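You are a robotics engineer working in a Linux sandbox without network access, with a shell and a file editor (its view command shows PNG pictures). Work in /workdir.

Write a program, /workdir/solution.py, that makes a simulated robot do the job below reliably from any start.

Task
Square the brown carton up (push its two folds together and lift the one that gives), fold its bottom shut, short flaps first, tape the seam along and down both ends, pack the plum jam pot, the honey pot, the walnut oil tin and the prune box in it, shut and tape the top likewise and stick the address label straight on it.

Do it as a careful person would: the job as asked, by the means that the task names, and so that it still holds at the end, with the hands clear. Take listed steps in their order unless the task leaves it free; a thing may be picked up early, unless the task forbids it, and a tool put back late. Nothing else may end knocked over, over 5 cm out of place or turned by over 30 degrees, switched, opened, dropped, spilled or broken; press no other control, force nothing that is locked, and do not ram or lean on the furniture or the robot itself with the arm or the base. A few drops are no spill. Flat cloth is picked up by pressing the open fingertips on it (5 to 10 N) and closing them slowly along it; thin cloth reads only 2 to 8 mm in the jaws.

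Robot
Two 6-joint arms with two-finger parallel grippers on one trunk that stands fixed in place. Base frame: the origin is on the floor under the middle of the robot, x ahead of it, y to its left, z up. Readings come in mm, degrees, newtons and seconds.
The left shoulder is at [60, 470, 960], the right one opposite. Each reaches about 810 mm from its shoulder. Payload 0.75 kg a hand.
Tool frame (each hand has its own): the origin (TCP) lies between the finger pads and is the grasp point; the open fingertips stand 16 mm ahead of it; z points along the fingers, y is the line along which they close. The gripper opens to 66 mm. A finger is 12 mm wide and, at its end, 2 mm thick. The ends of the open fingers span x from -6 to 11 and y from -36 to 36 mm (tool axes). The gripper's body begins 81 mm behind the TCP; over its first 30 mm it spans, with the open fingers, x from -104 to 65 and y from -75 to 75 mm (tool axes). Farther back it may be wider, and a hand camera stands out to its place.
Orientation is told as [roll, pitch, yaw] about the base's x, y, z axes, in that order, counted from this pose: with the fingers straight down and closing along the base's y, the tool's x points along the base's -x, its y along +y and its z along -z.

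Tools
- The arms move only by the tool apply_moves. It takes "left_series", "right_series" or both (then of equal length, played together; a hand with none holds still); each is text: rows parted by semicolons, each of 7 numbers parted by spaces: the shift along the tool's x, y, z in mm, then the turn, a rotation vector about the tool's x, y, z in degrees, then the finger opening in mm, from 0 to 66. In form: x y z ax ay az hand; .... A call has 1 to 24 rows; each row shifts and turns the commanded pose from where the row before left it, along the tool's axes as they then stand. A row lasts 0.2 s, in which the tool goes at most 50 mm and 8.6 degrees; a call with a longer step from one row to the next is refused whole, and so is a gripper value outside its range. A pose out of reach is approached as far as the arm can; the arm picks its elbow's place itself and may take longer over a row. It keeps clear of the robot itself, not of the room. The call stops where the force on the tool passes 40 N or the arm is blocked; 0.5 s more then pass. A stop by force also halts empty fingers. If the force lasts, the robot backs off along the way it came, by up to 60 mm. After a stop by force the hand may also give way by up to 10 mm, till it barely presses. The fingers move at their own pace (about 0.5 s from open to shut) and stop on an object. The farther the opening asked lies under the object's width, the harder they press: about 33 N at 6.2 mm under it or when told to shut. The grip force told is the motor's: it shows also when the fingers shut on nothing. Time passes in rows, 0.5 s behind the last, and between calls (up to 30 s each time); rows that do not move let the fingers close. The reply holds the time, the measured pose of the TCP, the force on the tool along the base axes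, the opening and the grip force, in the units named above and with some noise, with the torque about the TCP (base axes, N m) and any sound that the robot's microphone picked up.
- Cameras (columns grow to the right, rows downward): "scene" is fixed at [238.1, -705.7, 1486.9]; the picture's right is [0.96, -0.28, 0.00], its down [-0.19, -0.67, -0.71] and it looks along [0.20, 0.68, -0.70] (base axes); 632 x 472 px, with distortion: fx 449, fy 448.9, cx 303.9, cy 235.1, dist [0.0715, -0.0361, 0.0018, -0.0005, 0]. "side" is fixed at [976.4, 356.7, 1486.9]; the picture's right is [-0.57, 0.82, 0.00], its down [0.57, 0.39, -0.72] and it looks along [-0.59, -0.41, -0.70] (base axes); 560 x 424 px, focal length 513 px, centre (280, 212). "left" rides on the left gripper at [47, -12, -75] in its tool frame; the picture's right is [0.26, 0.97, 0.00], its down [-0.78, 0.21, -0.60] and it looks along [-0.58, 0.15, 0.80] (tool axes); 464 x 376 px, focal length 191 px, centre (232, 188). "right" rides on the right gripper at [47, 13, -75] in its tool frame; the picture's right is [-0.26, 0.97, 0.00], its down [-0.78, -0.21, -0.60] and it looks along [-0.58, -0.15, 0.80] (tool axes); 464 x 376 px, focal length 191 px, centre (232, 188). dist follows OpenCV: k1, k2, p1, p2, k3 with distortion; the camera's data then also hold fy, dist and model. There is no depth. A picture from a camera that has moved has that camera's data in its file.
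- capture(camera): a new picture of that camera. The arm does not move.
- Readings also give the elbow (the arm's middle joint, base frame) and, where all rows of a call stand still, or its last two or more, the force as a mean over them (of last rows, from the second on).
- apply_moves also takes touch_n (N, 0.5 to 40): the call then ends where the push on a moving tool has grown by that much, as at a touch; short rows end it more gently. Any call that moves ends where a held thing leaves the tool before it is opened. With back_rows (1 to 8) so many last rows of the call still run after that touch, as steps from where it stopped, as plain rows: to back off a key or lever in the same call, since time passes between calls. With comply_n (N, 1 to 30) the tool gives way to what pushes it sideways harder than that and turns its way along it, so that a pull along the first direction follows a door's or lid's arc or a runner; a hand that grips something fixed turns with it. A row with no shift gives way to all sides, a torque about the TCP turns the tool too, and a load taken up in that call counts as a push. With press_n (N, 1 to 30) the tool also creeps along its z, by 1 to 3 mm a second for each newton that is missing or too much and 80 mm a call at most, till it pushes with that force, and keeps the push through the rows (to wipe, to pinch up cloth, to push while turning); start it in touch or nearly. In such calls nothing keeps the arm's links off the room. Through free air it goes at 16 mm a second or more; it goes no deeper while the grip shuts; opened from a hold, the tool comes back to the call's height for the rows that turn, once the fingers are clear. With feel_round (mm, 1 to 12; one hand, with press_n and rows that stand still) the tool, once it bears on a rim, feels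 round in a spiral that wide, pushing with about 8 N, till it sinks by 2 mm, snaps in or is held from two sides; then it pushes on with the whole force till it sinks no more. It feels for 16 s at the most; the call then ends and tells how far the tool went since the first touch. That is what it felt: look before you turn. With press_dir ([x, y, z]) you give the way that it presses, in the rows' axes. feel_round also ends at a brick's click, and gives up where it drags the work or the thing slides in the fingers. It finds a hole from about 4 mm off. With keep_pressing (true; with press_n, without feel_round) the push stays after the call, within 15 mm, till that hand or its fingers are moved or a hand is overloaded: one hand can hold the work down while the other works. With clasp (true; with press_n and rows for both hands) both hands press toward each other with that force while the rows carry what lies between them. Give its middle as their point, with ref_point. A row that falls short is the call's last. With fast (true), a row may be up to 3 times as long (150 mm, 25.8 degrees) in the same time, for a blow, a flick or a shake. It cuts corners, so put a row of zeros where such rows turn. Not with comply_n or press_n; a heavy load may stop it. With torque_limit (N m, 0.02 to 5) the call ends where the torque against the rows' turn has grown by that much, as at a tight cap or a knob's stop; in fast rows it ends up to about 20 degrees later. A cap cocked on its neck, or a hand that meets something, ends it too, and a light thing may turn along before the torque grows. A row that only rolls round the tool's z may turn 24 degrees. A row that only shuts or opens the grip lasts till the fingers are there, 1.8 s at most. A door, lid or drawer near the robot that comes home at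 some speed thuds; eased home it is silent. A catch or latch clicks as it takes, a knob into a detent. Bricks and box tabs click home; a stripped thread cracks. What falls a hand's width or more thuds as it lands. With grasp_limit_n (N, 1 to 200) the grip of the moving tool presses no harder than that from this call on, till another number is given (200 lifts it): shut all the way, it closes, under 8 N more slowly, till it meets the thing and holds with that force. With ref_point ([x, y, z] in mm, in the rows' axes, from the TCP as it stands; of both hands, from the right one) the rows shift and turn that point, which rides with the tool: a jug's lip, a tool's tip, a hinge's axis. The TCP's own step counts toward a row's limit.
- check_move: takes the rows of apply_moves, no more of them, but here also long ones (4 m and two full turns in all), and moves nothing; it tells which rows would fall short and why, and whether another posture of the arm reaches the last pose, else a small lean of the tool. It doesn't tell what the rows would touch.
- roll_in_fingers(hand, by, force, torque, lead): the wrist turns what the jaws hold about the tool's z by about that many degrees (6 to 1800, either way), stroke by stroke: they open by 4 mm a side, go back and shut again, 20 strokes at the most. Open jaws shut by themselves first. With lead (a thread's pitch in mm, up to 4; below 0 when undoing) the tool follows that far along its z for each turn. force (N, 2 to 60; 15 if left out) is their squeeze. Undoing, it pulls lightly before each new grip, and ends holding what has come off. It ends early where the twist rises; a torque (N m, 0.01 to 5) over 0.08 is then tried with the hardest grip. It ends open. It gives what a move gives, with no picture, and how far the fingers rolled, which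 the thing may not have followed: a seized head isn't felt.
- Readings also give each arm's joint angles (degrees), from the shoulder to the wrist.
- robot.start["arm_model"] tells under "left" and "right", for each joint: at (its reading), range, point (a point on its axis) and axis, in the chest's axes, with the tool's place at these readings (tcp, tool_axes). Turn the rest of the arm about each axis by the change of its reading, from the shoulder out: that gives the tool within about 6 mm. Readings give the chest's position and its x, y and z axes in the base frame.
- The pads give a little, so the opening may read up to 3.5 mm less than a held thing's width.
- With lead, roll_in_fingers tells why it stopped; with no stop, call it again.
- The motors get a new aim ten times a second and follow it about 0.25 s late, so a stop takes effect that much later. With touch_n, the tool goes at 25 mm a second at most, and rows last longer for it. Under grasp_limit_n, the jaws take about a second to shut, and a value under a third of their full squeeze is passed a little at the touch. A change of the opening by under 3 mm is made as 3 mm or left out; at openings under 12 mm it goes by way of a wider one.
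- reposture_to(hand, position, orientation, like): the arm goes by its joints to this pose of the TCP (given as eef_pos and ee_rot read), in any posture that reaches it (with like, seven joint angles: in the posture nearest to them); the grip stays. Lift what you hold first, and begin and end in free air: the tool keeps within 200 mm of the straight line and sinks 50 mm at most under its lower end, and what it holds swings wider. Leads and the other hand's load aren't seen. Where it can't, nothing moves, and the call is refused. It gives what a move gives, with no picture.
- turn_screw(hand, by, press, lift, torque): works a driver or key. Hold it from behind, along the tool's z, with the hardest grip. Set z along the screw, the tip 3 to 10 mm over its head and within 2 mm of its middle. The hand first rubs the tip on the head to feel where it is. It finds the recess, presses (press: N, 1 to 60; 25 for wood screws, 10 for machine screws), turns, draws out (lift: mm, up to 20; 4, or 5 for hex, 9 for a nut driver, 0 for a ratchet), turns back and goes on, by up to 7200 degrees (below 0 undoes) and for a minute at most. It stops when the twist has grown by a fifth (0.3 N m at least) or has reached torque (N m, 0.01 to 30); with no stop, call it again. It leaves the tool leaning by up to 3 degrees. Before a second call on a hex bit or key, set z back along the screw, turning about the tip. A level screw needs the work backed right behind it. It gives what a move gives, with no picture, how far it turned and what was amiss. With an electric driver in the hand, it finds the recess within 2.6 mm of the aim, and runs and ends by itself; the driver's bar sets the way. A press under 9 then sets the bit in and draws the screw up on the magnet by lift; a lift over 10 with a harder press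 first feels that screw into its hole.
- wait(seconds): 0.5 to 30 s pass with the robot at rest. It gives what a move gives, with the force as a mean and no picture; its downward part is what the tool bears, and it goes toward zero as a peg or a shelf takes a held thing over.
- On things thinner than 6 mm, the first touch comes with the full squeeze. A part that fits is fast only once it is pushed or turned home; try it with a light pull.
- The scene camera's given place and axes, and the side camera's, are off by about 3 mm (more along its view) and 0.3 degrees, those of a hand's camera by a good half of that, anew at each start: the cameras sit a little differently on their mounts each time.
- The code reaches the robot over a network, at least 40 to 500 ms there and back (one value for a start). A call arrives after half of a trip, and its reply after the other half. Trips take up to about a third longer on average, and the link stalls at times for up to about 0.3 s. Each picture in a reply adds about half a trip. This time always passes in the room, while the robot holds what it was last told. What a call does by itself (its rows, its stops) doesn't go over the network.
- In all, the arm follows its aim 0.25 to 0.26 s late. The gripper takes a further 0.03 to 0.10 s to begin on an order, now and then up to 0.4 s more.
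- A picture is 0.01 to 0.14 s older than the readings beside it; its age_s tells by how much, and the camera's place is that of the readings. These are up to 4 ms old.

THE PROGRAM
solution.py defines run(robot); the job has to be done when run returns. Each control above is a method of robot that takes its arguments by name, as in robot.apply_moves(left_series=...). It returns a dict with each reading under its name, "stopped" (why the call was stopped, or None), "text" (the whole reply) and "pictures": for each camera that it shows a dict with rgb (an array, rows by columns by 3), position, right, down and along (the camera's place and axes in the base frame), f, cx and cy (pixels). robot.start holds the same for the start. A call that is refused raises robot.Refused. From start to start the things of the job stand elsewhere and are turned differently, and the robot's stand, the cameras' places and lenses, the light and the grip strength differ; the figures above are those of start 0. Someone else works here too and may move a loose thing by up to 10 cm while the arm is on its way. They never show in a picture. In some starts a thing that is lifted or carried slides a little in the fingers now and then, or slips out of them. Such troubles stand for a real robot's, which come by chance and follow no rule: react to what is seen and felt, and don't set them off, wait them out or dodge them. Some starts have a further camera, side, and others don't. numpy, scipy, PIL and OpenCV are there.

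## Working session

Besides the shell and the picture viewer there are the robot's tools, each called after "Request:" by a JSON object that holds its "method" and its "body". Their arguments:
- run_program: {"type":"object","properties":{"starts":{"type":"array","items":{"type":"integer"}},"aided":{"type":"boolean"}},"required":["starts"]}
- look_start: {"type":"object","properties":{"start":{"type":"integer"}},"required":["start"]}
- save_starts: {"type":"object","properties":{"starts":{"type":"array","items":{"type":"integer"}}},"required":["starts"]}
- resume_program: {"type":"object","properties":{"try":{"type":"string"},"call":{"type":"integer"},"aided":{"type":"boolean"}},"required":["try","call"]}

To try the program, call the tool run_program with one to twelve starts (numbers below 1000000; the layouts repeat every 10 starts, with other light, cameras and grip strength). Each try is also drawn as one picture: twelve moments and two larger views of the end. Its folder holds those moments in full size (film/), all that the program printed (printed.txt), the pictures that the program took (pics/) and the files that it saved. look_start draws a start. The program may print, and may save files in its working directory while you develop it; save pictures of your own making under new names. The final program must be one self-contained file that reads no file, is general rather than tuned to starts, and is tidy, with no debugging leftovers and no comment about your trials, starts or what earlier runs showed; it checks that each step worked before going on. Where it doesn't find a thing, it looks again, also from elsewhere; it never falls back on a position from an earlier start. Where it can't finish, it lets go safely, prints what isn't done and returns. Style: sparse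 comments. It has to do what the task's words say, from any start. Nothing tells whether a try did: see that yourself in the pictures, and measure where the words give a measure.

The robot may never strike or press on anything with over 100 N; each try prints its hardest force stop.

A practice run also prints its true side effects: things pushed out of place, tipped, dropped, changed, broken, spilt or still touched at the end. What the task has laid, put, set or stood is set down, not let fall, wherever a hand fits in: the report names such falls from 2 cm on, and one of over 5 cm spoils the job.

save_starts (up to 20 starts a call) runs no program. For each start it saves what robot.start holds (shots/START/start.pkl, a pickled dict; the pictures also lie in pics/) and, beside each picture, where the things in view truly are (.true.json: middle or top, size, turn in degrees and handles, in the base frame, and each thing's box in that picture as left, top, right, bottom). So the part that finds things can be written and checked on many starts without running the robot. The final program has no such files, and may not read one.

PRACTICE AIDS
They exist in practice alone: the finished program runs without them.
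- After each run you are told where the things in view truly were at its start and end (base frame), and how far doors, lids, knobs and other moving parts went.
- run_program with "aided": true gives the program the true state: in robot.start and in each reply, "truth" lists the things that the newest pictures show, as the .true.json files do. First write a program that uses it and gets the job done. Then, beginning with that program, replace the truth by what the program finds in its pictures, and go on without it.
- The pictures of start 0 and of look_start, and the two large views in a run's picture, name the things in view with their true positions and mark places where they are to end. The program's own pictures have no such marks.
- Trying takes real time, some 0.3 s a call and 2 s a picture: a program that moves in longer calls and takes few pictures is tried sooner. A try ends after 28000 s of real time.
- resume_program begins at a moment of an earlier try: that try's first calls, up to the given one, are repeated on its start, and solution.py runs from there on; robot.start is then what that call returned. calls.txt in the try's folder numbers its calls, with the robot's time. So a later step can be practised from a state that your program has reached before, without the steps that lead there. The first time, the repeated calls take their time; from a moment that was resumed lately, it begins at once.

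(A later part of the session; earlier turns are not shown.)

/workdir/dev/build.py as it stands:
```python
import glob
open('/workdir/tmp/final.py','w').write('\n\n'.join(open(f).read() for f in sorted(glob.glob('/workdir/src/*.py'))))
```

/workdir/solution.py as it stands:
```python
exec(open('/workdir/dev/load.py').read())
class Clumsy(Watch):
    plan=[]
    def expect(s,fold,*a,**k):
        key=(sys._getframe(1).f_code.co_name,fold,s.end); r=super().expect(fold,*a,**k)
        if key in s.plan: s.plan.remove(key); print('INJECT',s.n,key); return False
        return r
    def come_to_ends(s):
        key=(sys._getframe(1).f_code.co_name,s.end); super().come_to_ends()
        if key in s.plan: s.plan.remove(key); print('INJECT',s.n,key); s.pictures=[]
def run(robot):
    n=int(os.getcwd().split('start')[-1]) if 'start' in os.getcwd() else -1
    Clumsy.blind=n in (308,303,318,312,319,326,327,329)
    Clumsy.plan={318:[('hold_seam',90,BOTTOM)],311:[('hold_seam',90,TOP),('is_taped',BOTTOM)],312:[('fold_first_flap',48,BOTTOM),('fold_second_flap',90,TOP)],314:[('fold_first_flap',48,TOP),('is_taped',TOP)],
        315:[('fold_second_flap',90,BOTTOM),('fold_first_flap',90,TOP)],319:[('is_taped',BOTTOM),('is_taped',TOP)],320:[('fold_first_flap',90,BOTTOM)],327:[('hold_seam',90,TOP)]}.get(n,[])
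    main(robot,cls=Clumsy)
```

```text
truly, parts that move: brown carton back bottom flap turns from 90 (shut) to 0 (open) degrees: 0 at the start, -92.3 to 90.3 on the way, 90 at the end; brown carton front bottom flap turns from 90 (shut) to 0 (open) degrees: 0 at the start, -72.6 to 90.3 on the way, 90 at the end; brown carton back wall turns from 90 (shut) to 0 (open) degrees: 178 at the start, 45 to 178 on the way, 92 at the end; brown carton left bottom flap turns from 90 (shut) to 0 (open) degrees: 0 at the start, 0 to 111.8 on the way, 89.7 at the end; brown carton left wall turns from 90 (shut) to 0 (open) degrees: 2 at the start, 2 to 135 on the way, 88 at the end; brown carton back top flap turns from 90 (shut) to 0 (open) degrees: 0 at the start, -77.5 to 90.3 on the way, 89.9 at the end; brown carton front top flap turns from 90 (shut) to 0 (open) degrees: 0 at the start, -79.4 to 90.3 on the way, 90.3 at the end; brown carton left top flap turns from 90 (shut) to 0 (open) degrees: 0 at the start, -75 to 112.6 on the way, 90 at the end
all done

start 311: the program ran to its end; ended at 1349 s after 993 calls; force stops 0; side effects: none; picture: runs/094_start311/film.png
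truly, at the start (base frame, mm): brown carton middle [473.0, 35.0, 742.0], turned -90.0 degrees; plum jam pot middle [363.0, 393.0, 771.0], turned -31.0 degrees; brown carton inside top [428.0, 35.0, 818.0], turned -90.0 degrees; honey pot middle [386.0, 303.0, 771.0], turned -84.0 degrees; walnut oil tin middle [534.0, 261.0, 770.0], turned -46.0 degrees; prune box middle [548.0, 369.0, 760.0], turned -64.0 degrees; address label middle [410.0, -340.0, 815.0], turned -90.0 degrees; brown carton front bottom flap middle [384.0, 35.0, 742.0], turned to 0.0 degrees (shut 90.0, open 0.0); brown carton left bottom flap middle [388.0, 70.0, 748.0], turned to 0.0 degrees (shut 90.0, open 0.0); brown carton back bottom flap middle [384.0, -115.0, 751.0], turned to 0.0 degrees (shut 90.0, open 0.0); brown carton right bottom flap middle [388.0, -150.0, 744.0], turned to -0.0 degrees (shut 90.0, open 0.0); brown carton left wall middle [473.0, 70.0, 748.0], turned to 2.0 degrees (shut 90.0, open 0.0); brown carton back wall middle [473.0, -115.0, 751.0], turned to 178.0 degrees (shut 90.0, open 0.0); brown carton right wall middle [473.0, -150.0, 744.0], turned to 2.0 degrees (shut 90.0, open 0.0); brown carton front top flap middle [562.0, 35.0, 742.0], turned to 0.0 degrees (shut 90.0, open 0.0); brown carton left top flap middle [558.0, 70.0, 748.0], turned to 0.0 degrees (shut 90.0, open 0.0)
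truly, at the end (base frame, mm): brown carton middle [441.0, -16.0, 792.0], turned -133.0 degrees; address label middle [404.0, 11.0, 845.0], turned -43.0 degrees; brown carton right top flap middle [331.0, -19.0, 839.0], turned to 90.0 degrees (shut 90.0, open 0.0); brown carton right wall middle [306.0, -48.0, 792.0], turned to 87.4 degrees (shut 90.0, open 0.0); brown carton back top flap middle [352.0, 58.0, 843.0], turned to 90.0 degrees (shut 90.0, open 0.0); brown carton front top flap middle [413.0, 10.0, 843.0], turned to 90.3 degrees (shut 90.0, open 0.0); brown carton left top flap middle [434.0, 87.0, 839.0], turned to 90.0 degrees (shut 90.0, open 0.0); brown carton back wall middle [324.0, 84.0, 792.0], turned to 92.6 degrees (shut 90.0, open 0.0); brown carton left wall middle [458.0, 116.0, 792.0], turned to 87.4 degrees (shut 90.0, open 0.0); brown carton back bottom flap middle [352.0, 58.0, 742.0], turned to 90.0 degrees (shut 90.0, open 0.0); label feeder middle [436.0, -340.0, 777.0], turned -90.0 degrees
truly, parts that move: brown carton front bottom flap turns from 90 (shut) to 0 (open) degrees: 0 at the start, -71.5 to 90.3 on the way, 90 at the end; brown carton left bottom flap turns from 90 (shut) to 0 (open) degrees: 0 at the start, 0 to 110.1 on the way, 89.7 at the end; brown carton back bottom flap turns from 90 (shut) to 0 (open) degrees: 0 at the start, -90.9 to 90.3 on the way, 90 at the end; brown carton right bottom flap turns from 90 (shut) to 0 (open) degrees: -0 at the start, -20.7 to 112.3 on the way, 89.7 at the end; brown carton left wall turns from 90 (shut) to 0 (open) degrees: 2 at the start, 2 to 135 on the way, 87.4 at the end; brown carton back wall turns from 90 (shut) to 0 (open) degrees: 178 at the start, 45 to 178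 on the way, 92.6 at the end; brown carton right wall turns from 90 (shut) to 0 (open) degrees: 2 at the start, 2 to 135 on the way, 87.4 at the end; brown carton front top flap turns from 90 (shut) to 0 (open) degrees: 0 at the start, -78.4 to 90.3 on the way, 90.3 at the end
all done

start 312: the program ran to its end; ended at 1433 s after 954 calls; force stops 0; side effects: none; picture: runs/094_start312/film.png
truly, at the start (base frame, mm): brown carton middle [473.0, 35.0, 742.0], turned -90.0 degrees; plum jam pot middle [564.0, 254.0, 771.0], turned 180.0 degrees; brown carton inside top [428.0, 35.0, 818.0], turned -90.0 degrees; honey pot middle [377.0, 349.0, 771.0], turned -55.0 degrees; walnut oil tin middle [460.0, 241.0, 770.0], turned -15.0 degrees; prune box middle [555.0, 368.0, 760.0], turned 44.0 degrees; address label middle [410.0, -340.0, 815.0], turned -90.0 degrees; brown carton back bottom flap middle [384.0, -115.0, 751.0], turned to 0.0 degrees (shut 90.0, open 0.0); brown carton right bottom flap middle [388.0, -150.0, 744.0], turned to -0.0 degrees (shut 90.0, open 0.0); brown carton front bottom flap middle [384.0, 35.0, 742.0], turned to 0.0 degrees (shut 90.0, open 0.0); brown carton back wall middle [473.0, -115.0, 751.0], turned to 178.0 degrees (shut 90.0, open 0.0); brown carton left bottom flap middle [388.0, 70.0, 748.0], turned to 0.0 degrees (shut 90.0, open 0.0); brown carton right wall middle [473.0, -150.0, 744.0], turned to 2.0 degrees (shut 90.0, open 0.0); brown carton left wall middle [473.0, 70.0, 748.0], turned to 2.0 degrees (shut 90.0, open 0.0); brown carton back top flap middle [562.0, -115.0, 751.0], turned to 0.0 degrees (shut 90.0, open 0.0); brown carton right top flap middle [558.0, -150.0, 744.0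], turned to -0.0 degrees (shut 90.0, open 0.0)
truly, at the end (base frame, mm): brown carton middle [444.0, -23.0, 792.0], turned -133.0 degrees; plum jam pot middle [417.0, 3.0, 774.0], turned 139.0 degrees; brown carton inside top [388.0, 29.0, 748.0], turned -133.0 degrees; honey pot middle [359.0, 57.0, 774.0], turned -80.0 degrees; walnut oil tin middle [435.0, 76.0, 777.0], turned 137.0 degrees; prune box middle [341.0, -20.0, 767.0], turned -43.0 degrees; address label middle [409.0, 3.0, 845.0], turned -43.0 degrees; brown carton right top flap middle [335.0, -27.0, 839.0], turned to 90.0 degrees (shut 90.0, open 0.0); brown carton right wall middle [310.0, -56.0, 792.0], turned to 87.4 degrees (shut 90.0, open 0.0); brown carton back top flap middle [355.0, 50.0, 843.0], turned to 90.0 degrees (shut 90.0, open 0.0); brown carton front top flap middle [416.0, 3.0, 843.0], turned to 90.3 degrees (shut 90.0, open 0.0); brown carton left top flap middle [437.0, 79.0, 839.0], turned to 90.0 degrees (shut 90.0, open 0.0); brown carton back wall middle [327.0, 76.0, 792.0], turned to 92.6 degrees (shut 90.0, open 0.0); brown carton left wall middle [462.0, 108.0, 792.0], turned to 87.4 degrees (shut 90.0, open 0.0); brown carton front bottom flap middle [416.0, 3.0, 742.0], turned to 90.0 degrees (shut 90.0, open 0.0); brown carton back bottom flap middle [355.0, 50.0, 742.0], turned to 90.0 degrees (shut 90.0, open 0.0)
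truly, parts that move: brown carton back bottom flap turns from 90 (shut) to 0 (open) degrees: 0 at the start, -91.9 to 90.3 on the way, 90 at the end; brown carton right bottom flap turns from 90 (shut) to 0 (open) degrees: -0 at the start, -22.3 to 118.2 on the way, 89.7 at the end; brown carton front bottom flap turns from 90 (shut) to 0 (open) degrees: 0 at the start, -73.2 to 90.3 on the way, 90 at the end; brown carton back wall turns from 90 (shut) to 0 (open) degrees: 178 at the start, 45 to 178 on the way, 92.6 at the end; brown carton left bottom flap turns from 90 (shut) to 0 (open) degrees: 0 at the start, 0 to 110.2 on the way, 89.7 at the end; brown carton right wall turns from 90 (shut) to 0 (open) degrees: 2 at the start, 2 to 135 on the way, 87.4 at the end; brown carton left wall turns from 90 (shut) to 0 (open) degrees: 2 at the start, 2 to 135 on the way, 87.4 at the end; brown carton back top flap turns from 90 (shut) to 0 (open) degrees: 0 at the start, -76.4 to 90.3 on the way, 90 at the end
all done

start 314: the program ran to its end; ended at 1336 s after 936 calls; force stops 0; side effects: none; picture: runs/094_start314/film.png
truly, at the start (base frame, mm): plum jam pot middle [413.0, 262.0, 771.0], turned 138.0 degrees; brown carton inside top [428.0, 35.0, 818.0], turned -90.0 degrees; honey pot middle [371.0, 371.0, 771.0], turned 111.0 degrees; walnut oil tin middle [539.0, 235.0, 770.0], turned -114.0 degrees; prune box middle [555.0, 368.0, 760.0], turned -115.0 degrees; address label middle [410.0, -340.0, 815.0], turned -90.0 degrees; brown carton front bottom flap middle [384.0, 35.0, 742.0], turned to 0.0 degrees (shut 90.0, open 0.0); brown carton back bottom flap middle [384.0, -115.0, 751.0], turned to 0.0 degrees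 (shut 90.0, open 0.0); brown carton left bottom flap middle [388.0, 70.0, 748.0], turned to 0.0 degrees (shut 90.0, open 0.0); brown carton right bottom flap middle [388.0, -150.0, 744.0], turned to -0.0 degrees (shut 90.0, open 0.0); brown carton back wall middle [473.0, -115.0, 751.0], turned to 178.0 degrees (shut 90.0, open 0.0); brown carton left wall middle [473.0, 70.0, 748.0], turned to 2.0 degrees (shut 90.0, open 0.0); brown carton right wall middle [473.0, -150.0, 744.0], turned to 2.0 degrees (shut 90.0, open 0.0); brown carton front top flap middle [562.0, 35.0, 742.0], turned to 0.0 degrees (shut 90.0, open 0.0); brown carton left top flap middle [558.0, 70.0, 748.0], turned to 0.0 degrees (shut 90.0, open 0.0); brown carton back top flap middle [562.0, -115.0, 751.0], turned to 0.0 degrees (shut 90.0, open 0.0)
truly, at the end (base frame, mm): brown carton middle [447.0, -15.0, 792.0], turned -130.0 degrees; address label middle [411.0, 10.0, 845.0], turned -39.0 degrees; brown carton right top flap middle [338.0, -24.0, 839.0], turned to 90.0 degrees (shut 90.0, open 0.0); brown carton right wall middle [314.0, -54.0, 792.0], turned to 87.4 degrees (shut 90.0, open 0.0); brown carton back top flap middle [355.0, 54.0, 843.0], turned to 90.0 degrees (shut 90.0, open 0.0); brown carton front top flap middle [418.0, 9.0, 843.0], turned to 90.3 degrees (shut 90.0, open 0.0); brown carton left top flap middle [435.0, 87.0, 839.0], turned to 90.0 degrees (shut 90.0, open 0.0); brown carton back wall middle [326.0, 79.0, 792.0], turned to 92.6 degrees (shut 90.0, open 0.0); brown carton left wall middle [458.0, 117.0, 792.0], turned to 87.4 degrees (shut 90.0, open 0.0); brown carton back bottom flap middle [355.0, 54.0, 742.0], turned to 90.0 degrees (shut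 90.0, open 0.0); label feeder middle [436.0, -340.0, 777.0], turned -90.0 degrees
truly, parts that move: brown carton front bottom flap turns from 90 (shut) to 0 (open) degrees: 0 at the start, -71.9 to 90.3 on the way, 90 at the end; brown carton back bottom flap turns from 90 (shut) to 0 (open) degrees: 0 at the start, -90.6 to 90.3 on the way, 90 at the end; brown carton left bottom flap turns from 90 (shut) to 0 (open) degrees: 0 at the start, 0 to 109.9 on the way, 89.7 at the end; brown carton right bottom flap turns from 90 (shut) to 0 (open) degrees: -0 at the start, -20.6 to 112.7 on the way, 89.7 at the end; brown carton back wall turns from 90 (shut) to 0 (open) degrees: 178 at the start, 45 to 178 on the way, 92.6 at the end; brown carton left wall turns from 90 (shut) to 0 (open) degrees: 2 at the start, 2 to 135 on the way, 87.4 at the end; brown carton right wall turns from 90 (shut) to 0 (open) degrees: 2 at the start, 2 to 135 on the way, 87.4 at the end; brown carton front top flap turns from 90 (shut) to 0 (open) degrees: 0 at the start, -79.6 to 90.3 on the way, 90.3 at the end
all done

start 315: the program ran to its end; ended at 1253 s after 970 calls; force stops 0; side effects: none; picture: runs/094_start315/film.png
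truly, at the start (base frame, mm): brown carton middle [432.0, 32.0, 742.0], turned -95.0 degrees; plum jam pot middle [418.0, 238.0, 771.0], turned 26.0 degrees; brown carton inside top [387.0, 36.0, 818.0], turned -95.0 degrees; honey pot middle [361.0, 328.0, 771.0], turned -90.0 degrees; walnut oil tin middle [554.0, 285.0, 770.0], turned -103.0 degrees; prune box middle [463.0, 385.0, 760.0], turned 128.0 degrees; address label middle [432.0, -349.0, 815.0], turned -84.0 degrees; brown carton back bottom flap middle [330.0, -109.0, 751.0], turned to 0.0 degrees (shut 90.0, open 0.0); brown carton back wall middle [418.0, -117.0, 751.0], turned to 178.0 degrees (shut 90.0, open 0.0); brown carton front bottom flap middle [343.0, 40.0, 742.0], turned to 0.0 degrees (shut 90.0, open 0.0); brown carton left bottom flap middle [350.0, 75.0, 748.0], turned to 0.0 degrees (shut 90.0, open 0.0); brown carton left wall middle [435.0, 67.0, 748.0], turned to 2.0 degrees (shut 90.0, open 0.0); brown carton back top flap middle [507.0, -125.0, 751.0], turned to 0.0 degrees (shut 90.0, open 0.0); brown carton front top flap middle [520.0, 24.0, 742.0], turned to 0.0 degrees (shut 90.0, open 0.0); brown carton left top flap middle [519.0, 59.0, 748.0], turned to 0.0 degrees (shut 90.0, open 0.0); red tape gun middle [697.0, 223.0, 769.0], turned -85.0 degrees
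truly, at the end (base frame, mm): brown carton middle [460.0, -14.0, 792.0], turned -129.0 degrees; address label middle [423.0, 9.0, 845.0], turned -39.0 degrees; brown carton right top flap middle [350.0, -25.0, 839.0], turned to 90.0 degrees (shut 90.0, open 0.0); brown carton right wall middle [328.0, -56.0, 792.0], turned to 87.4 degrees (shut 90.0, open 0.0); brown carton back top flap middle [365.0, 53.0, 843.0], turned to 90.0 degrees (shut 90.0, open 0.0); brown carton front top flap middle [430.0, 10.0, 843.0], turned to 90.3 degrees (shut 90.0, open 0.0); brown carton left top flap middle [445.0, 88.0, 839.0], turned to 90.0 degrees (shut 90.0, open 0.0); brown carton back wall middle [336.0, 77.0, 792.0], turned to 92.6 degrees (shut 90.0, open 0.0); brown carton left wall middle [467.0, 119.0, 792.0], turned to 87.4 degrees (shut 90.0, open 0.0); label feeder middle [458.0, -346.0, 777.0], turned -84.0 degrees
truly, parts that move: brown carton back bottom flap turns from 90 (shut) to 0 (open) degrees: 0 at the start, -90.6 to 90.3 on the way, 90 at the end; brown carton back wall turns from 90 (shut) to 0 (open) degrees: 178 at the start, 45 to 178 on the way, 92.6 at the end; brown carton front bottom flap turns from 90 (shut) to 0 (open) degrees: 0 at the start, -72.3 to 90.3 on the way, 90 at the end; brown carton left bottom flap turns from 90 (shut) to 0 (open) degrees: 0 at the start, -0.1 to 111.6 on the way, 89.7 at the end; brown carton left wall turns from 90 (shut) to 0 (open) degrees: 2 at the start, 2 to 135 on the way, 87.4 at the end; brown carton back top flap turns from 90 (shut) to 0 (open) degrees: 0 at the start, -78.1 to 90.3 on the way, 90 at the end; brown carton front top flap turns from 90 (shut) to 0 (open) degrees: 0 at the start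, -80.3 to 90.3 on the way, 90.3 at the end; brown carton left top flap turns from 90 (shut) to 0 (open) degrees: 0 at the start, -76 to 113.8 on the way, 90 at the end
all done

start 319: the program ran to its end; ended at 1368 s after 865 calls; force stops 0; side effects: none; picture: runs/094_start319/film.png
truly, at the start (base frame, mm): brown carton middle [444.0, 6.0, 742.0], turned -82.0 degrees; plum jam pot middle [325.0, 234.0, 771.0], turned 32.0 degrees; brown carton inside top [400.0, 0.0, 818.0], turned -82.0 degrees; honey pot middle [423.0, 269.0, 771.0], turned -94.0 degrees; walnut oil tin middle [532.0, 248.0, 770.0], turned 94.0 degrees; prune box middle [423.0, 367.0, 760.0], turned -140.0 degrees; address label middle [530.0, -350.0, 815.0], turned -100.0 degrees; brown carton back bottom flap middle [378.0, -155.0, 751.0], turned to 0.0 degrees (shut 90.0, open 0.0); brown carton front bottom flap middle [356.0, -7.0, 742.0], turned to 0.0 degrees (shut 90.0, open 0.0); brown carton left bottom flap middle [355.0, 29.0, 748.0], turned to 0.0 degrees (shut 90.0, open 0.0); brown carton back wall middle [466.0, -142.0, 751.0], turned to 178.0 degrees (shut 90.0, open 0.0); brown carton left wall middle [439.0, 41.0, 748.0], turned to 2.0 degrees (shut 90.0, open 0.0); brown carton left top flap middle [523.0, 53.0, 748.0], turned to 0.0 degrees (shut 90.0, open 0.0); brown carton back top flap middle [554.0, -129.0, 751.0], turned to 0.0 degrees (shut 90.0, open 0.0); brown carton front top flap middle [532.0, 19.0, 742.0], turned to 0.0 degrees (shut 90.0, open 0.0)
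truly, at the end (base frame, mm): brown carton middle [463.0, -10.0, 792.0], turned -131.0 degrees; plum jam pot middle [433.0, 14.0, 774.0], turned 88.0 degrees; brown carton inside top [404.0, 40.0, 748.0], turned -131.0 degrees; honey pot middle [375.0, 70.0, 774.0], turned 162.0 degrees; walnut oil tin middle [448.0, 94.0, 777.0], turned -40.0 degrees; prune box middle [363.0, -8.0, 767.0], turned 140.0 degrees; address label middle [427.0, 14.0, 845.0], turned -42.0 degrees; brown carton right top flap middle [353.0, -17.0, 839.0], turned to 90.0 degrees (shut 90.0, open 0.0); brown carton right wall middle [329.0, -47.0, 792.0], turned to 87.4 degrees (shut 90.0, open 0.0); brown carton back top flap middle [371.0, 60.0, 843.0], turned to 90.0 degrees (shut 90.0, open 0.0); brown carton front top flap middle [434.0, 15.0, 843.0], turned to 90.3 degrees (shut 90.0, open 0.0); brown carton left top flap middle [451.0, 92.0, 839.0], turned to 90.0 degrees (shut 90.0, open 0.0); brown carton back wall middle [342.0, 85.0, 792.0], turned to 92.6 degrees (shut 90.0, open 0.0); brown carton left wall middle [475.0, 122.0, 792.0], turned to 87.4 degrees (shut 90.0, open 0.0); brown carton front bottom flap middle [434.0, 15.0, 742.0], turned to 90.0 degrees (shut 90.0, open 0.0); brown carton back bottom flap middle [371.0, 60.0, 742.0], turned to 90.0 degrees (shut 90.0, open 0.0)
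truly, parts that move: brown carton back bottom flap turns from 90 (shut) to 0 (open) degrees: 0 at the start, -93.2 to 90.3 on the way, 90 at the end; brown carton front bottom flap turns from 90 (shut) to 0 (open) degrees: 0 at the start, -72.1 to 90.3 on the way, 90 at the end; brown carton left bottom flap turns from 90 (shut) to 0 (open) degrees: 0 at the start, -0.1 to 111.4 on the way, 89.7 at the end; brown carton back wall turns from 90 (shut) to 0 (open) degrees: 178 at the start, 45 to 178 on the way, 92.6 at the end; brown carton left wall turns from 90 (shut) to 0 (open) degrees: 2 at the start, 2 to 135 on the way, 87.4 at the end; brown carton left top flap turns from 90 (shut) to 0 (open) degrees: 0 at the start, -76.9 to 113.8 on the way, 90 at the end; brown carton back top flap turns from 90 (shut) to 0 (open) degrees: 0 at the start, -76.1 to 90.3 on the way, 90 at the end; brown carton front top flap turns from 90 (shut) to 0 (open) degrees: 0 at the start, -74.1 to 90.3 on the way, 90.3 at the end
all done

start 320: the program ran to its end; ended at 1160 s after 951 calls; force stops 0; side effects: none; picture: runs/094_start320/film.png
truly, at the start (base frame, mm): brown carton middle [469.0, 26.0, 742.0], turned -91.0 degrees; plum jam pot middle [469.0, 216.0, 771.0], turned -115.0 degrees; brown carton inside top [424.0, 26.0, 818.0], turned -91.0 degrees; honey pot middle [355.0, 342.0, 771.0], turned 12.0 degrees; walnut oil tin middle [372.0, 255.0, 770.0], turned -86.0 degrees; prune box middle [448.0, 350.0, 760.0], turned 174.0 degrees; address label middle [397.0, -390.0, 815.0], turned -80.0 degrees; brown carton back bottom flap middle [378.0, -123.0, 751.0], turned to 0.0 degrees (shut 90.0, open 0.0); brown carton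 right bottom flap middle [382.0, -159.0, 744.0], turned to -0.0 degrees (shut 90.0, open 0.0); brown carton back wall middle [467.0, -124.0, 751.0], turned to 178.0 degrees (shut 90.0, open 0.0); brown carton front bottom flap middle [380.0, 27.0, 742.0], turned to 0.0 degrees (shut 90.0, open 0.0); brown carton right wall middle [467.0, -160.0, 744.0], turned to 2.0 degrees (shut 90.0, open 0.0); brown carton left bottom flap middle [384.0, 62.0, 748.0], turned to 0.0 degrees (shut 90.0, open 0.0); brown carton left wall middle [469.0, 61.0, 748.0], turned to 2.0 degrees (shut 90.0, open 0.0); brown carton back top flap middle [556.0, -125.0, 751.0], turned to 0.0 degrees (shut 90.0, open 0.0); brown carton right top flap middle [552.0, -160.0, 744.0], turned to -0.0 degrees (shut 90.0, open 0.0)
truly, at the end (base frame, mm): brown carton middle [454.0, -18.0, 792.0], turned -130.0 degrees; address label middle [416.0, 8.0, 845.0], turned -40.0 degrees; brown carton right top flap middle [345.0, -27.0, 839.0], turned to 90.0 degrees (shut 90.0, open 0.0); brown carton right wall middle [322.0, -58.0, 792.0], turned to 87.4 degrees (shut 90.0, open 0.0); brown carton back top flap middle [361.0, 51.0, 843.0], turned to 90.0 degrees (shut 90.0, open 0.0); brown carton front top flap middle [425.0, 7.0, 843.0], turned to 90.3 degrees (shut 90.0, open 0.0); brown carton left top flap middle [441.0, 85.0, 839.0], turned to 90.0 degrees (shut 90.0, open 0.0); brown carton back wall middle [331.0, 75.0, 792.0], turned to 92.6 degrees (shut 90.0, open 0.0); brown carton left wall middle [464.0, 115.0, 792.0], turned to 87.4 degrees (shut 90.0, open 0.0); label feeder middle [422.0, -386.0, 777.0], turned -80.0 degrees
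truly, parts that move: brown carton back bottom flap turns from 90 (shut) to 0 (open) degrees: 0 at the start, -91.8 to 90.3 on the way, 90 at the end; brown carton right bottom flap turns from 90 (shut) to 0 (open) degrees: -0 at the start, -20.9 to 113.9 on the way, 89.7 at the end; brown carton back wall turns from 90 (shut) to 0 (open) degrees: 178 at the start, 45 to 178 on the way, 92.6 at the end; brown carton front bottom flap turns from 90 (shut) to 0 (open) degrees: 0 at the start, -71.9 to 90.3 on the way, 90 at the end; brown carton right wall turns from 90 (shut) to 0 (open) degrees: 2 at the start, 2 to 135 on the way, 87.4 at the end; brown carton left bottom flap turns from 90 (shut) to 0 (open) degrees: 0 at the start, 0 to 111.7 on the way, 89.7 at the end; brown carton left wall turns from 90 (shut) to 0 (open) degrees: 2 at the start, 2 to 135 on the way, 87.4 at the end; brown carton back top flap turns from 90 (shut) to 0 (open) degrees: 0 at the start, -78 to 90.3 on the way, 90 at the end
all done

start 326: the program ran to its end; ended at 1200 s after 852 calls; force stops 0; side effects: none; picture: runs/094_start326/film.png
truly, at the start (base frame, mm): brown carton middle [437.0, 58.0, 742.0], turned -84.0 degrees; plum jam pot middle [438.0, 317.0, 771.0], turned -175.0 degrees; brown carton inside top [392.0, 54.0, 818.0], turned -84.0 degrees; honey pot middle [326.0, 291.0, 771.0], turned -158.0 degrees; walnut oil tin middle [502.0, 234.0, 770.0], turned -131.0 degrees; prune box middle [528.0, 382.0, 760.0], turned 49.0 degrees; address label middle [413.0, -366.0, 815.0], turned -73.0 degrees; brown carton back bottom flap middle [364.0, -100.0, 751.0], turned to 0.0 degrees (shut 90.0, open 0.0); brown carton right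 bottom flap middle [372.0, -135.0, 744.0], turned to -0.0 degrees (shut 90.0, open 0.0); brown carton back wall middle [453.0, -91.0, 751.0], turned to 178.0 degrees (shut 90.0, open 0.0); brown carton front bottom flap middle [348.0, 49.0, 742.0], turned to 0.0 degrees (shut 90.0, open 0.0); brown carton left bottom flap middle [348.0, 84.0, 748.0], turned to 0.0 degrees (shut 90.0, open 0.0); brown carton back top flap middle [541.0, -81.0, 751.0], turned to 0.0 degrees (shut 90.0, open 0.0); brown carton left wall middle [433.0, 93.0, 748.0], turned to 2.0 degrees (shut 90.0, open 0.0); brown carton front top flap middle [525.0, 68.0, 742.0], turned to 0.0 degrees (shut 90.0, open 0.0); brown carton left top flap middle [517.0, 102.0, 748.0], turned to 0.0 degrees (shut 90.0, open 0.0)
truly, at the end (base frame, mm): brown carton middle [464.0, -28.0, 792.0], turned -130.0 degrees; plum jam pot middle [436.0, -1.0, 774.0], turned -156.0 degrees; brown carton inside top [404.0, 21.0, 748.0], turned -130.0 degrees; honey pot middle [373.0, 48.0, 774.0], turned -159.0 degrees; walnut oil tin middle [443.0, 75.0, 777.0], turned -39.0 degrees; prune box middle [359.0, -31.0, 767.0], turned -40.0 degrees; address label middle [424.0, -1.0, 845.0], turned -40.0 degrees; brown carton right top flap middle [354.0, -38.0, 839.0], turned to 90.0 degrees (shut 90.0, open 0.0); brown carton back top flap middle [370.0, 40.0, 843.0], turned to 90.0 degrees (shut 90.0, open 0.0); brown carton left top flap middle [450.0, 74.0, 839.0], turned to 90.0 degrees (shut 90.0, open 0.0); brown carton right wall middle [331.0, -68.0, 792.0], turned to 87.4 degrees (shut 90.0, open 0.0); brown carton front top flap middle [434.0, -4.0, 843.0], turned to 90.3 degrees (shut 90.0, open 0.0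); brown carton back wall middle [341.0, 65.0, 792.0], turned to 92.6 degrees (shut 90.0, open 0.0); brown carton left wall middle [473.0, 105.0, 792.0], turned to 87.4 degrees (shut 90.0, open 0.0); brown carton back bottom flap middle [370.0, 40.0, 742.0], turned to 90.0 degrees (shut 90.0, open 0.0); brown carton left bottom flap middle [450.0, 74.0, 745.0], turned to 89.7 degrees (shut 90.0, open 0.0)
truly, parts that move: brown carton back bottom flap turns from 90 (shut) to 0 (open) degrees: 0 at the start, -93.6 to 90.3 on the way, 90 at the end; brown carton right bottom flap turns from 90 (shut) to 0 (open) degrees: -0 at the start, -21 to 113.2 on the way, 89.7 at the end; brown carton back wall turns from 90 (shut) to 0 (open) degrees: 178 at the start, 45 to 178 on the way, 92.6 at the end; brown carton front bottom flap turns from 90 (shut) to 0 (open) degrees: 0 at the start, -72.6 to 90.3 on the way, 90 at the end; brown carton left bottom flap turns from 90 (shut) to 0 (open) degrees: 0 at the start, 0 to 112.1 on the way, 89.7 at the end; brown carton back top flap turns from 90 (shut) to 0 (open) degrees: 0 at the start, -76.8 to 90.3 on the way, 90 at the end; brown carton left wall turns from 90 (shut) to 0 (open) degrees: 2 at the start, 2 to 135 on the way, 87.4 at the end; brown carton front top flap turns from 90 (shut) to 0 (open) degrees: 0 at the start, -78.6 to 90.3 on the way, 90.3 at the end
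all done

start 327: the program ran to its end; ended at 1256 s after 925 calls; force stops 0; side effects: none; picture: runs/094_start327/film.png
truly, at the start (base frame, mm): brown carton middle [475.0, -4.0, 742.0], turned -83.0 degrees; plum jam pot middle [358.0, 233.0, 771.0], turned -127.0 degrees; brown carton inside top [431.0, -9.0, 818.0], turned -83.0 degrees; honey pot middle [412.0, 340.0, 771.0], turned 138.0 degrees; walnut oil tin middle [478.0, 235.0, 770.0], turned -14.0 degrees; prune box middle [559.0, 338.0, 760.0], turned -125.0 degrees; address label middle [496.0, -357.0, 815.0], turned -87.0 degrees; brown carton front bottom flap middle [387.0, -15.0, 742.0], turned to 0.0 degrees (shut 90.0, open 0.0); brown carton left bottom flap middle [386.0, 21.0, 748.0], turned to 0.0 degrees (shut 90.0, open 0.0); brown carton back bottom flap middle [404.0, -163.0, 751.0], turned to 0.0 degrees (shut 90.0, open 0.0); brown carton left wall middle [471.0, 31.0, 748.0], turned to 2.0 degrees (shut 90.0, open 0.0); brown carton back wall middle [493.0, -153.0, 751.0], turned to 178.0 degrees (shut 90.0, open 0.0); brown carton left top flap middle [555.0, 41.0, 748.0], turned to 0.0 degrees (shut 90.0, open 0.0); brown carton front top flap middle [563.0, 7.0, 742.0], turned to 0.0 degrees (shut 90.0, open 0.0); brown carton back top flap middle [581.0, -142.0, 751.0], turned to 0.0 degrees (shut 90.0, open 0.0)
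truly, at the end (base frame, mm): brown carton middle [452.0, -18.0, 792.0], turned -130.0 degrees; plum jam pot middle [429.0, 11.0, 776.0], turned -89.0 degrees; brown carton inside top [393.0, 31.0, 748.0], turned -130.0 degrees; honey pot middle [364.0, 61.0, 774.0], turned 117.0 degrees; walnut oil tin middle [435.0, 86.0, 777.0], turned 140.0 degrees; prune box middle [350.0, -19.0, 767.0], turned 140.0 degrees; address label middle [414.0, 7.0, 845.0], turned -40.0 degrees; brown carton right top flap middle [343.0, -27.0, 839.0], turned to 90.0 degrees (shut 90.0, open 0.0); brown carton right wall middle [320.0, -58.0, 792.0], turned to 87.5 degrees (shut 90.0, open 0.0); brown carton back top flap middle [360.0, 50.0, 843.0], turned to 90.0 degrees (shut 90.0, open 0.0); brown carton front top flap middle [423.0, 6.0, 843.0], turned to 90.3 degrees (shut 90.0, open 0.0); brown carton left top flap middle [440.0, 84.0, 839.0], turned to 90.0 degrees (shut 90.0, open 0.0); brown carton back wall middle [330.0, 75.0, 792.0], turned to 92.5 degrees (shut 90.0, open 0.0); brown carton left wall middle [463.0, 114.0, 792.0], turned to 87.5 degrees (shut 90.0, open 0.0); brown carton front bottom flap middle [423.0, 6.0, 742.0], turned to 90.0 degrees (shut 90.0, open 0.0); brown carton back bottom flap middle [360.0, 50.0, 742.0], turned to 90.0 degrees (shut 90.0, open 0.0)
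truly, parts that move: brown carton front bottom flap turns from 90 (shut) to 0 (open) degrees: 0 at the start, -71 to 90.3 on the way, 90 at the end; brown carton left bottom flap turns from 90 (shut) to 0 (open) degrees: 0 at the start, 0 to 112.3 on the way, 89.7 at the end; brown carton back bottom flap turns from 90 (shut) to 0 (open) degrees: 0 at the start, -90.9 to 90.3 on the way, 90 at the end; brown carton left wall turns from 90 (shut) to 0 (open) degrees: 2 at the start, 2 to 135 on the way, 87.5 at the end; brown carton back wall turns from 90 (shut) to 0 (open) degrees: 178 at the start, 45 to 178 on the way, 92.5 at the end; brown carton left top flap turns from 90 (shut) to 0 (open) degrees: 0 at the start, -75.2 to 113.8 on the way, 90 at the end; brown carton front top flap turns from 90 (shut) to 0 (open) degrees: 0 at the start, -77.1 to 90.3 on the way, 90.3 at the end; brown carton back top flap turns from 90 (shut) to 0 (open) degrees: 0 at the start, -76.6 to 90.3 on the way, 90 at the end
all done

start 329: the program ran to its end; ended at 1117 s after 850 calls; force stops 0; side effects: none; picture: runs/094_start329/film.png
truly, at the start (base frame, mm): brown carton middle [444.0, 6.0, 742.0], turned -82.0 degrees; plum jam pot middle [325.0, 234.0, 771.0], turned 32.0 degrees; brown carton inside top [400.0, 0.0, 818.0], turned -82.0 degrees; honey pot middle [423.0, 269.0, 771.0], turned -94.0 degrees; walnut oil tin middle [532.0, 248.0, 770.0], turned 94.0 degrees; prune box middle [423.0, 367.0, 760.0], turned -140.0 degrees; address label middle [530.0, -350.0, 815.0], turned -100.0 degrees; brown carton back bottom flap middle [378.0, -155.0, 751.0], turned to 0.0 degrees (shut 90.0, open 0.0); brown carton front bottom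 flap middle [356.0, -7.0, 742.0], turned to 0.0 degrees (shut 90.0, open 0.0); brown carton left bottom flap middle [355.0, 29.0, 748.0], turned to 0.0 degrees (shut 90.0, open 0.0); brown carton right bottom flap middle [387.0, -189.0, 744.0], turned to -0.0 degrees (shut 90.0, open 0.0); brown carton back wall middle [466.0, -142.0, 751.0], turned to 178.0 degrees (shut 90.0, open 0.0); brown carton left wall middle [439.0, 41.0, 748.0], turned to 2.0 degrees (shut 90.0, open 0.0); brown carton right wall middle [471.0, -177.0, 744.0], turned to 2.0 degrees (shut 90.0, open 0.0); brown carton left top flap middle [523.0, 53.0, 748.0], turned to 0.0 degrees (shut 90.0, open 0.0); brown carton back top flap middle [554.0, -129.0, 751.0], turned to 0.0 degrees (shut 90.0, open 0.0)
truly, at the end (base frame, mm): brown carton middle [463.0, -6.0, 792.0], turned -128.0 degrees; plum jam pot middle [437.0, 23.0, 776.0], turned 33.0 degrees; brown carton inside top [402.0, 41.0, 748.0], turned -128.0 degrees; honey pot middle [371.0, 69.0, 774.0], turned -174.0 degrees; walnut oil tin middle [443.0, 95.0, 777.0], turned -37.0 degrees; prune box middle [362.0, -10.0, 767.0], turned 143.0 degrees; address label middle [426.0, 17.0, 845.0], turned -37.0 degrees; brown carton right top flap middle [354.0, -19.0, 839.0], turned to 90.0 degrees (shut 90.0, open 0.0); brown carton right wall middle [331.0, -51.0, 792.0], turned to 87.4 degrees (shut 90.0, open 0.0); brown carton back top flap middle [367.0, 59.0, 843.0], turned to 90.0 degrees (shut 90.0, open 0.0); brown carton front top flap middle [432.0, 17.0, 843.0], turned to 90.3 degrees (shut 90.0, open 0.0); brown carton left top flap middle [446.0, 96.0, 839.0], turned to 90.0 degrees (shut 90.0, open 0.0); brown carton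 back wall middle [337.0, 82.0, 792.0], turned to 92.6 degrees (shut 90.0, open 0.0); brown carton left wall middle [468.0, 127.0, 792.0], turned to 87.4 degrees (shut 90.0, open 0.0); brown carton front bottom flap middle [432.0, 17.0, 742.0], turned to 90.0 degrees (shut 90.0, open 0.0); brown carton back bottom flap middle [367.0, 59.0, 742.0], turned to 90.0 degrees (shut 90.0, open 0.0)
truly, parts that move: brown carton back bottom flap turns from 90 (shut) to 0 (open) degrees: 0 at the start, -90.5 to 90.3 on the way, 90 at the end; brown carton front bottom flap turns from 90 (shut) to 0 (open) degrees: 0 at the start, -72.1 to 90.3 on the way, 90 at the end; brown carton left bottom flap turns from 90 (shut) to 0 (open) degrees: 0 at the start, 0 to 110.5 on the way, 89.7 at the end; brown carton right bottom flap turns from 90 (shut) to 0 (open) degrees: -0 at the start, -18.2 to 113.1 on the way, 89.7 at the end; brown carton back wall turns from 90 (shut) to 0 (open) degrees: 178 at the start, 45 to 178 on the way, 92.6 at the end; brown carton left wall turns from 90 (shut) to 0 (open) degrees: 2 at the start, 2 to 135 on the way, 87.4 at the end; brown carton right wall turns from 90 (shut) to 0 (open) degrees: 2 at the start, 2 to 135 on the way, 87.4 at the end; brown carton left top flap turns from 90 (shut) to 0 (open) degrees: 0 at the start, -74.6 to 113.8 on the way, 90 at the end
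all done
```

```bash
cd /workdir && diff -rq src old/src_094; python dev/build.py && cp tmp/final.py solution.py && cp tmp/final.py old/solution_094.py && wc -l solution.py && head -20 solution.py && grep -nE "open\(|pickle|truth|/workdir" solution.py
```

```text
2251 solution.py
import contextlib
import itertools
import re

import cv2
import numpy as np
from scipy import ndimage
from scipy.sparse.csgraph import dijkstra
from scipy.spatial.distance import cdist
from scipy.spatial.transform import Rotation

X, Y, Z = np.eye(3)
DOWN = np.diag([-1.0, 1.0, -1.0])


class Failure(Exception):
    """A step cannot be done."""


def require(condition, complaint):
```

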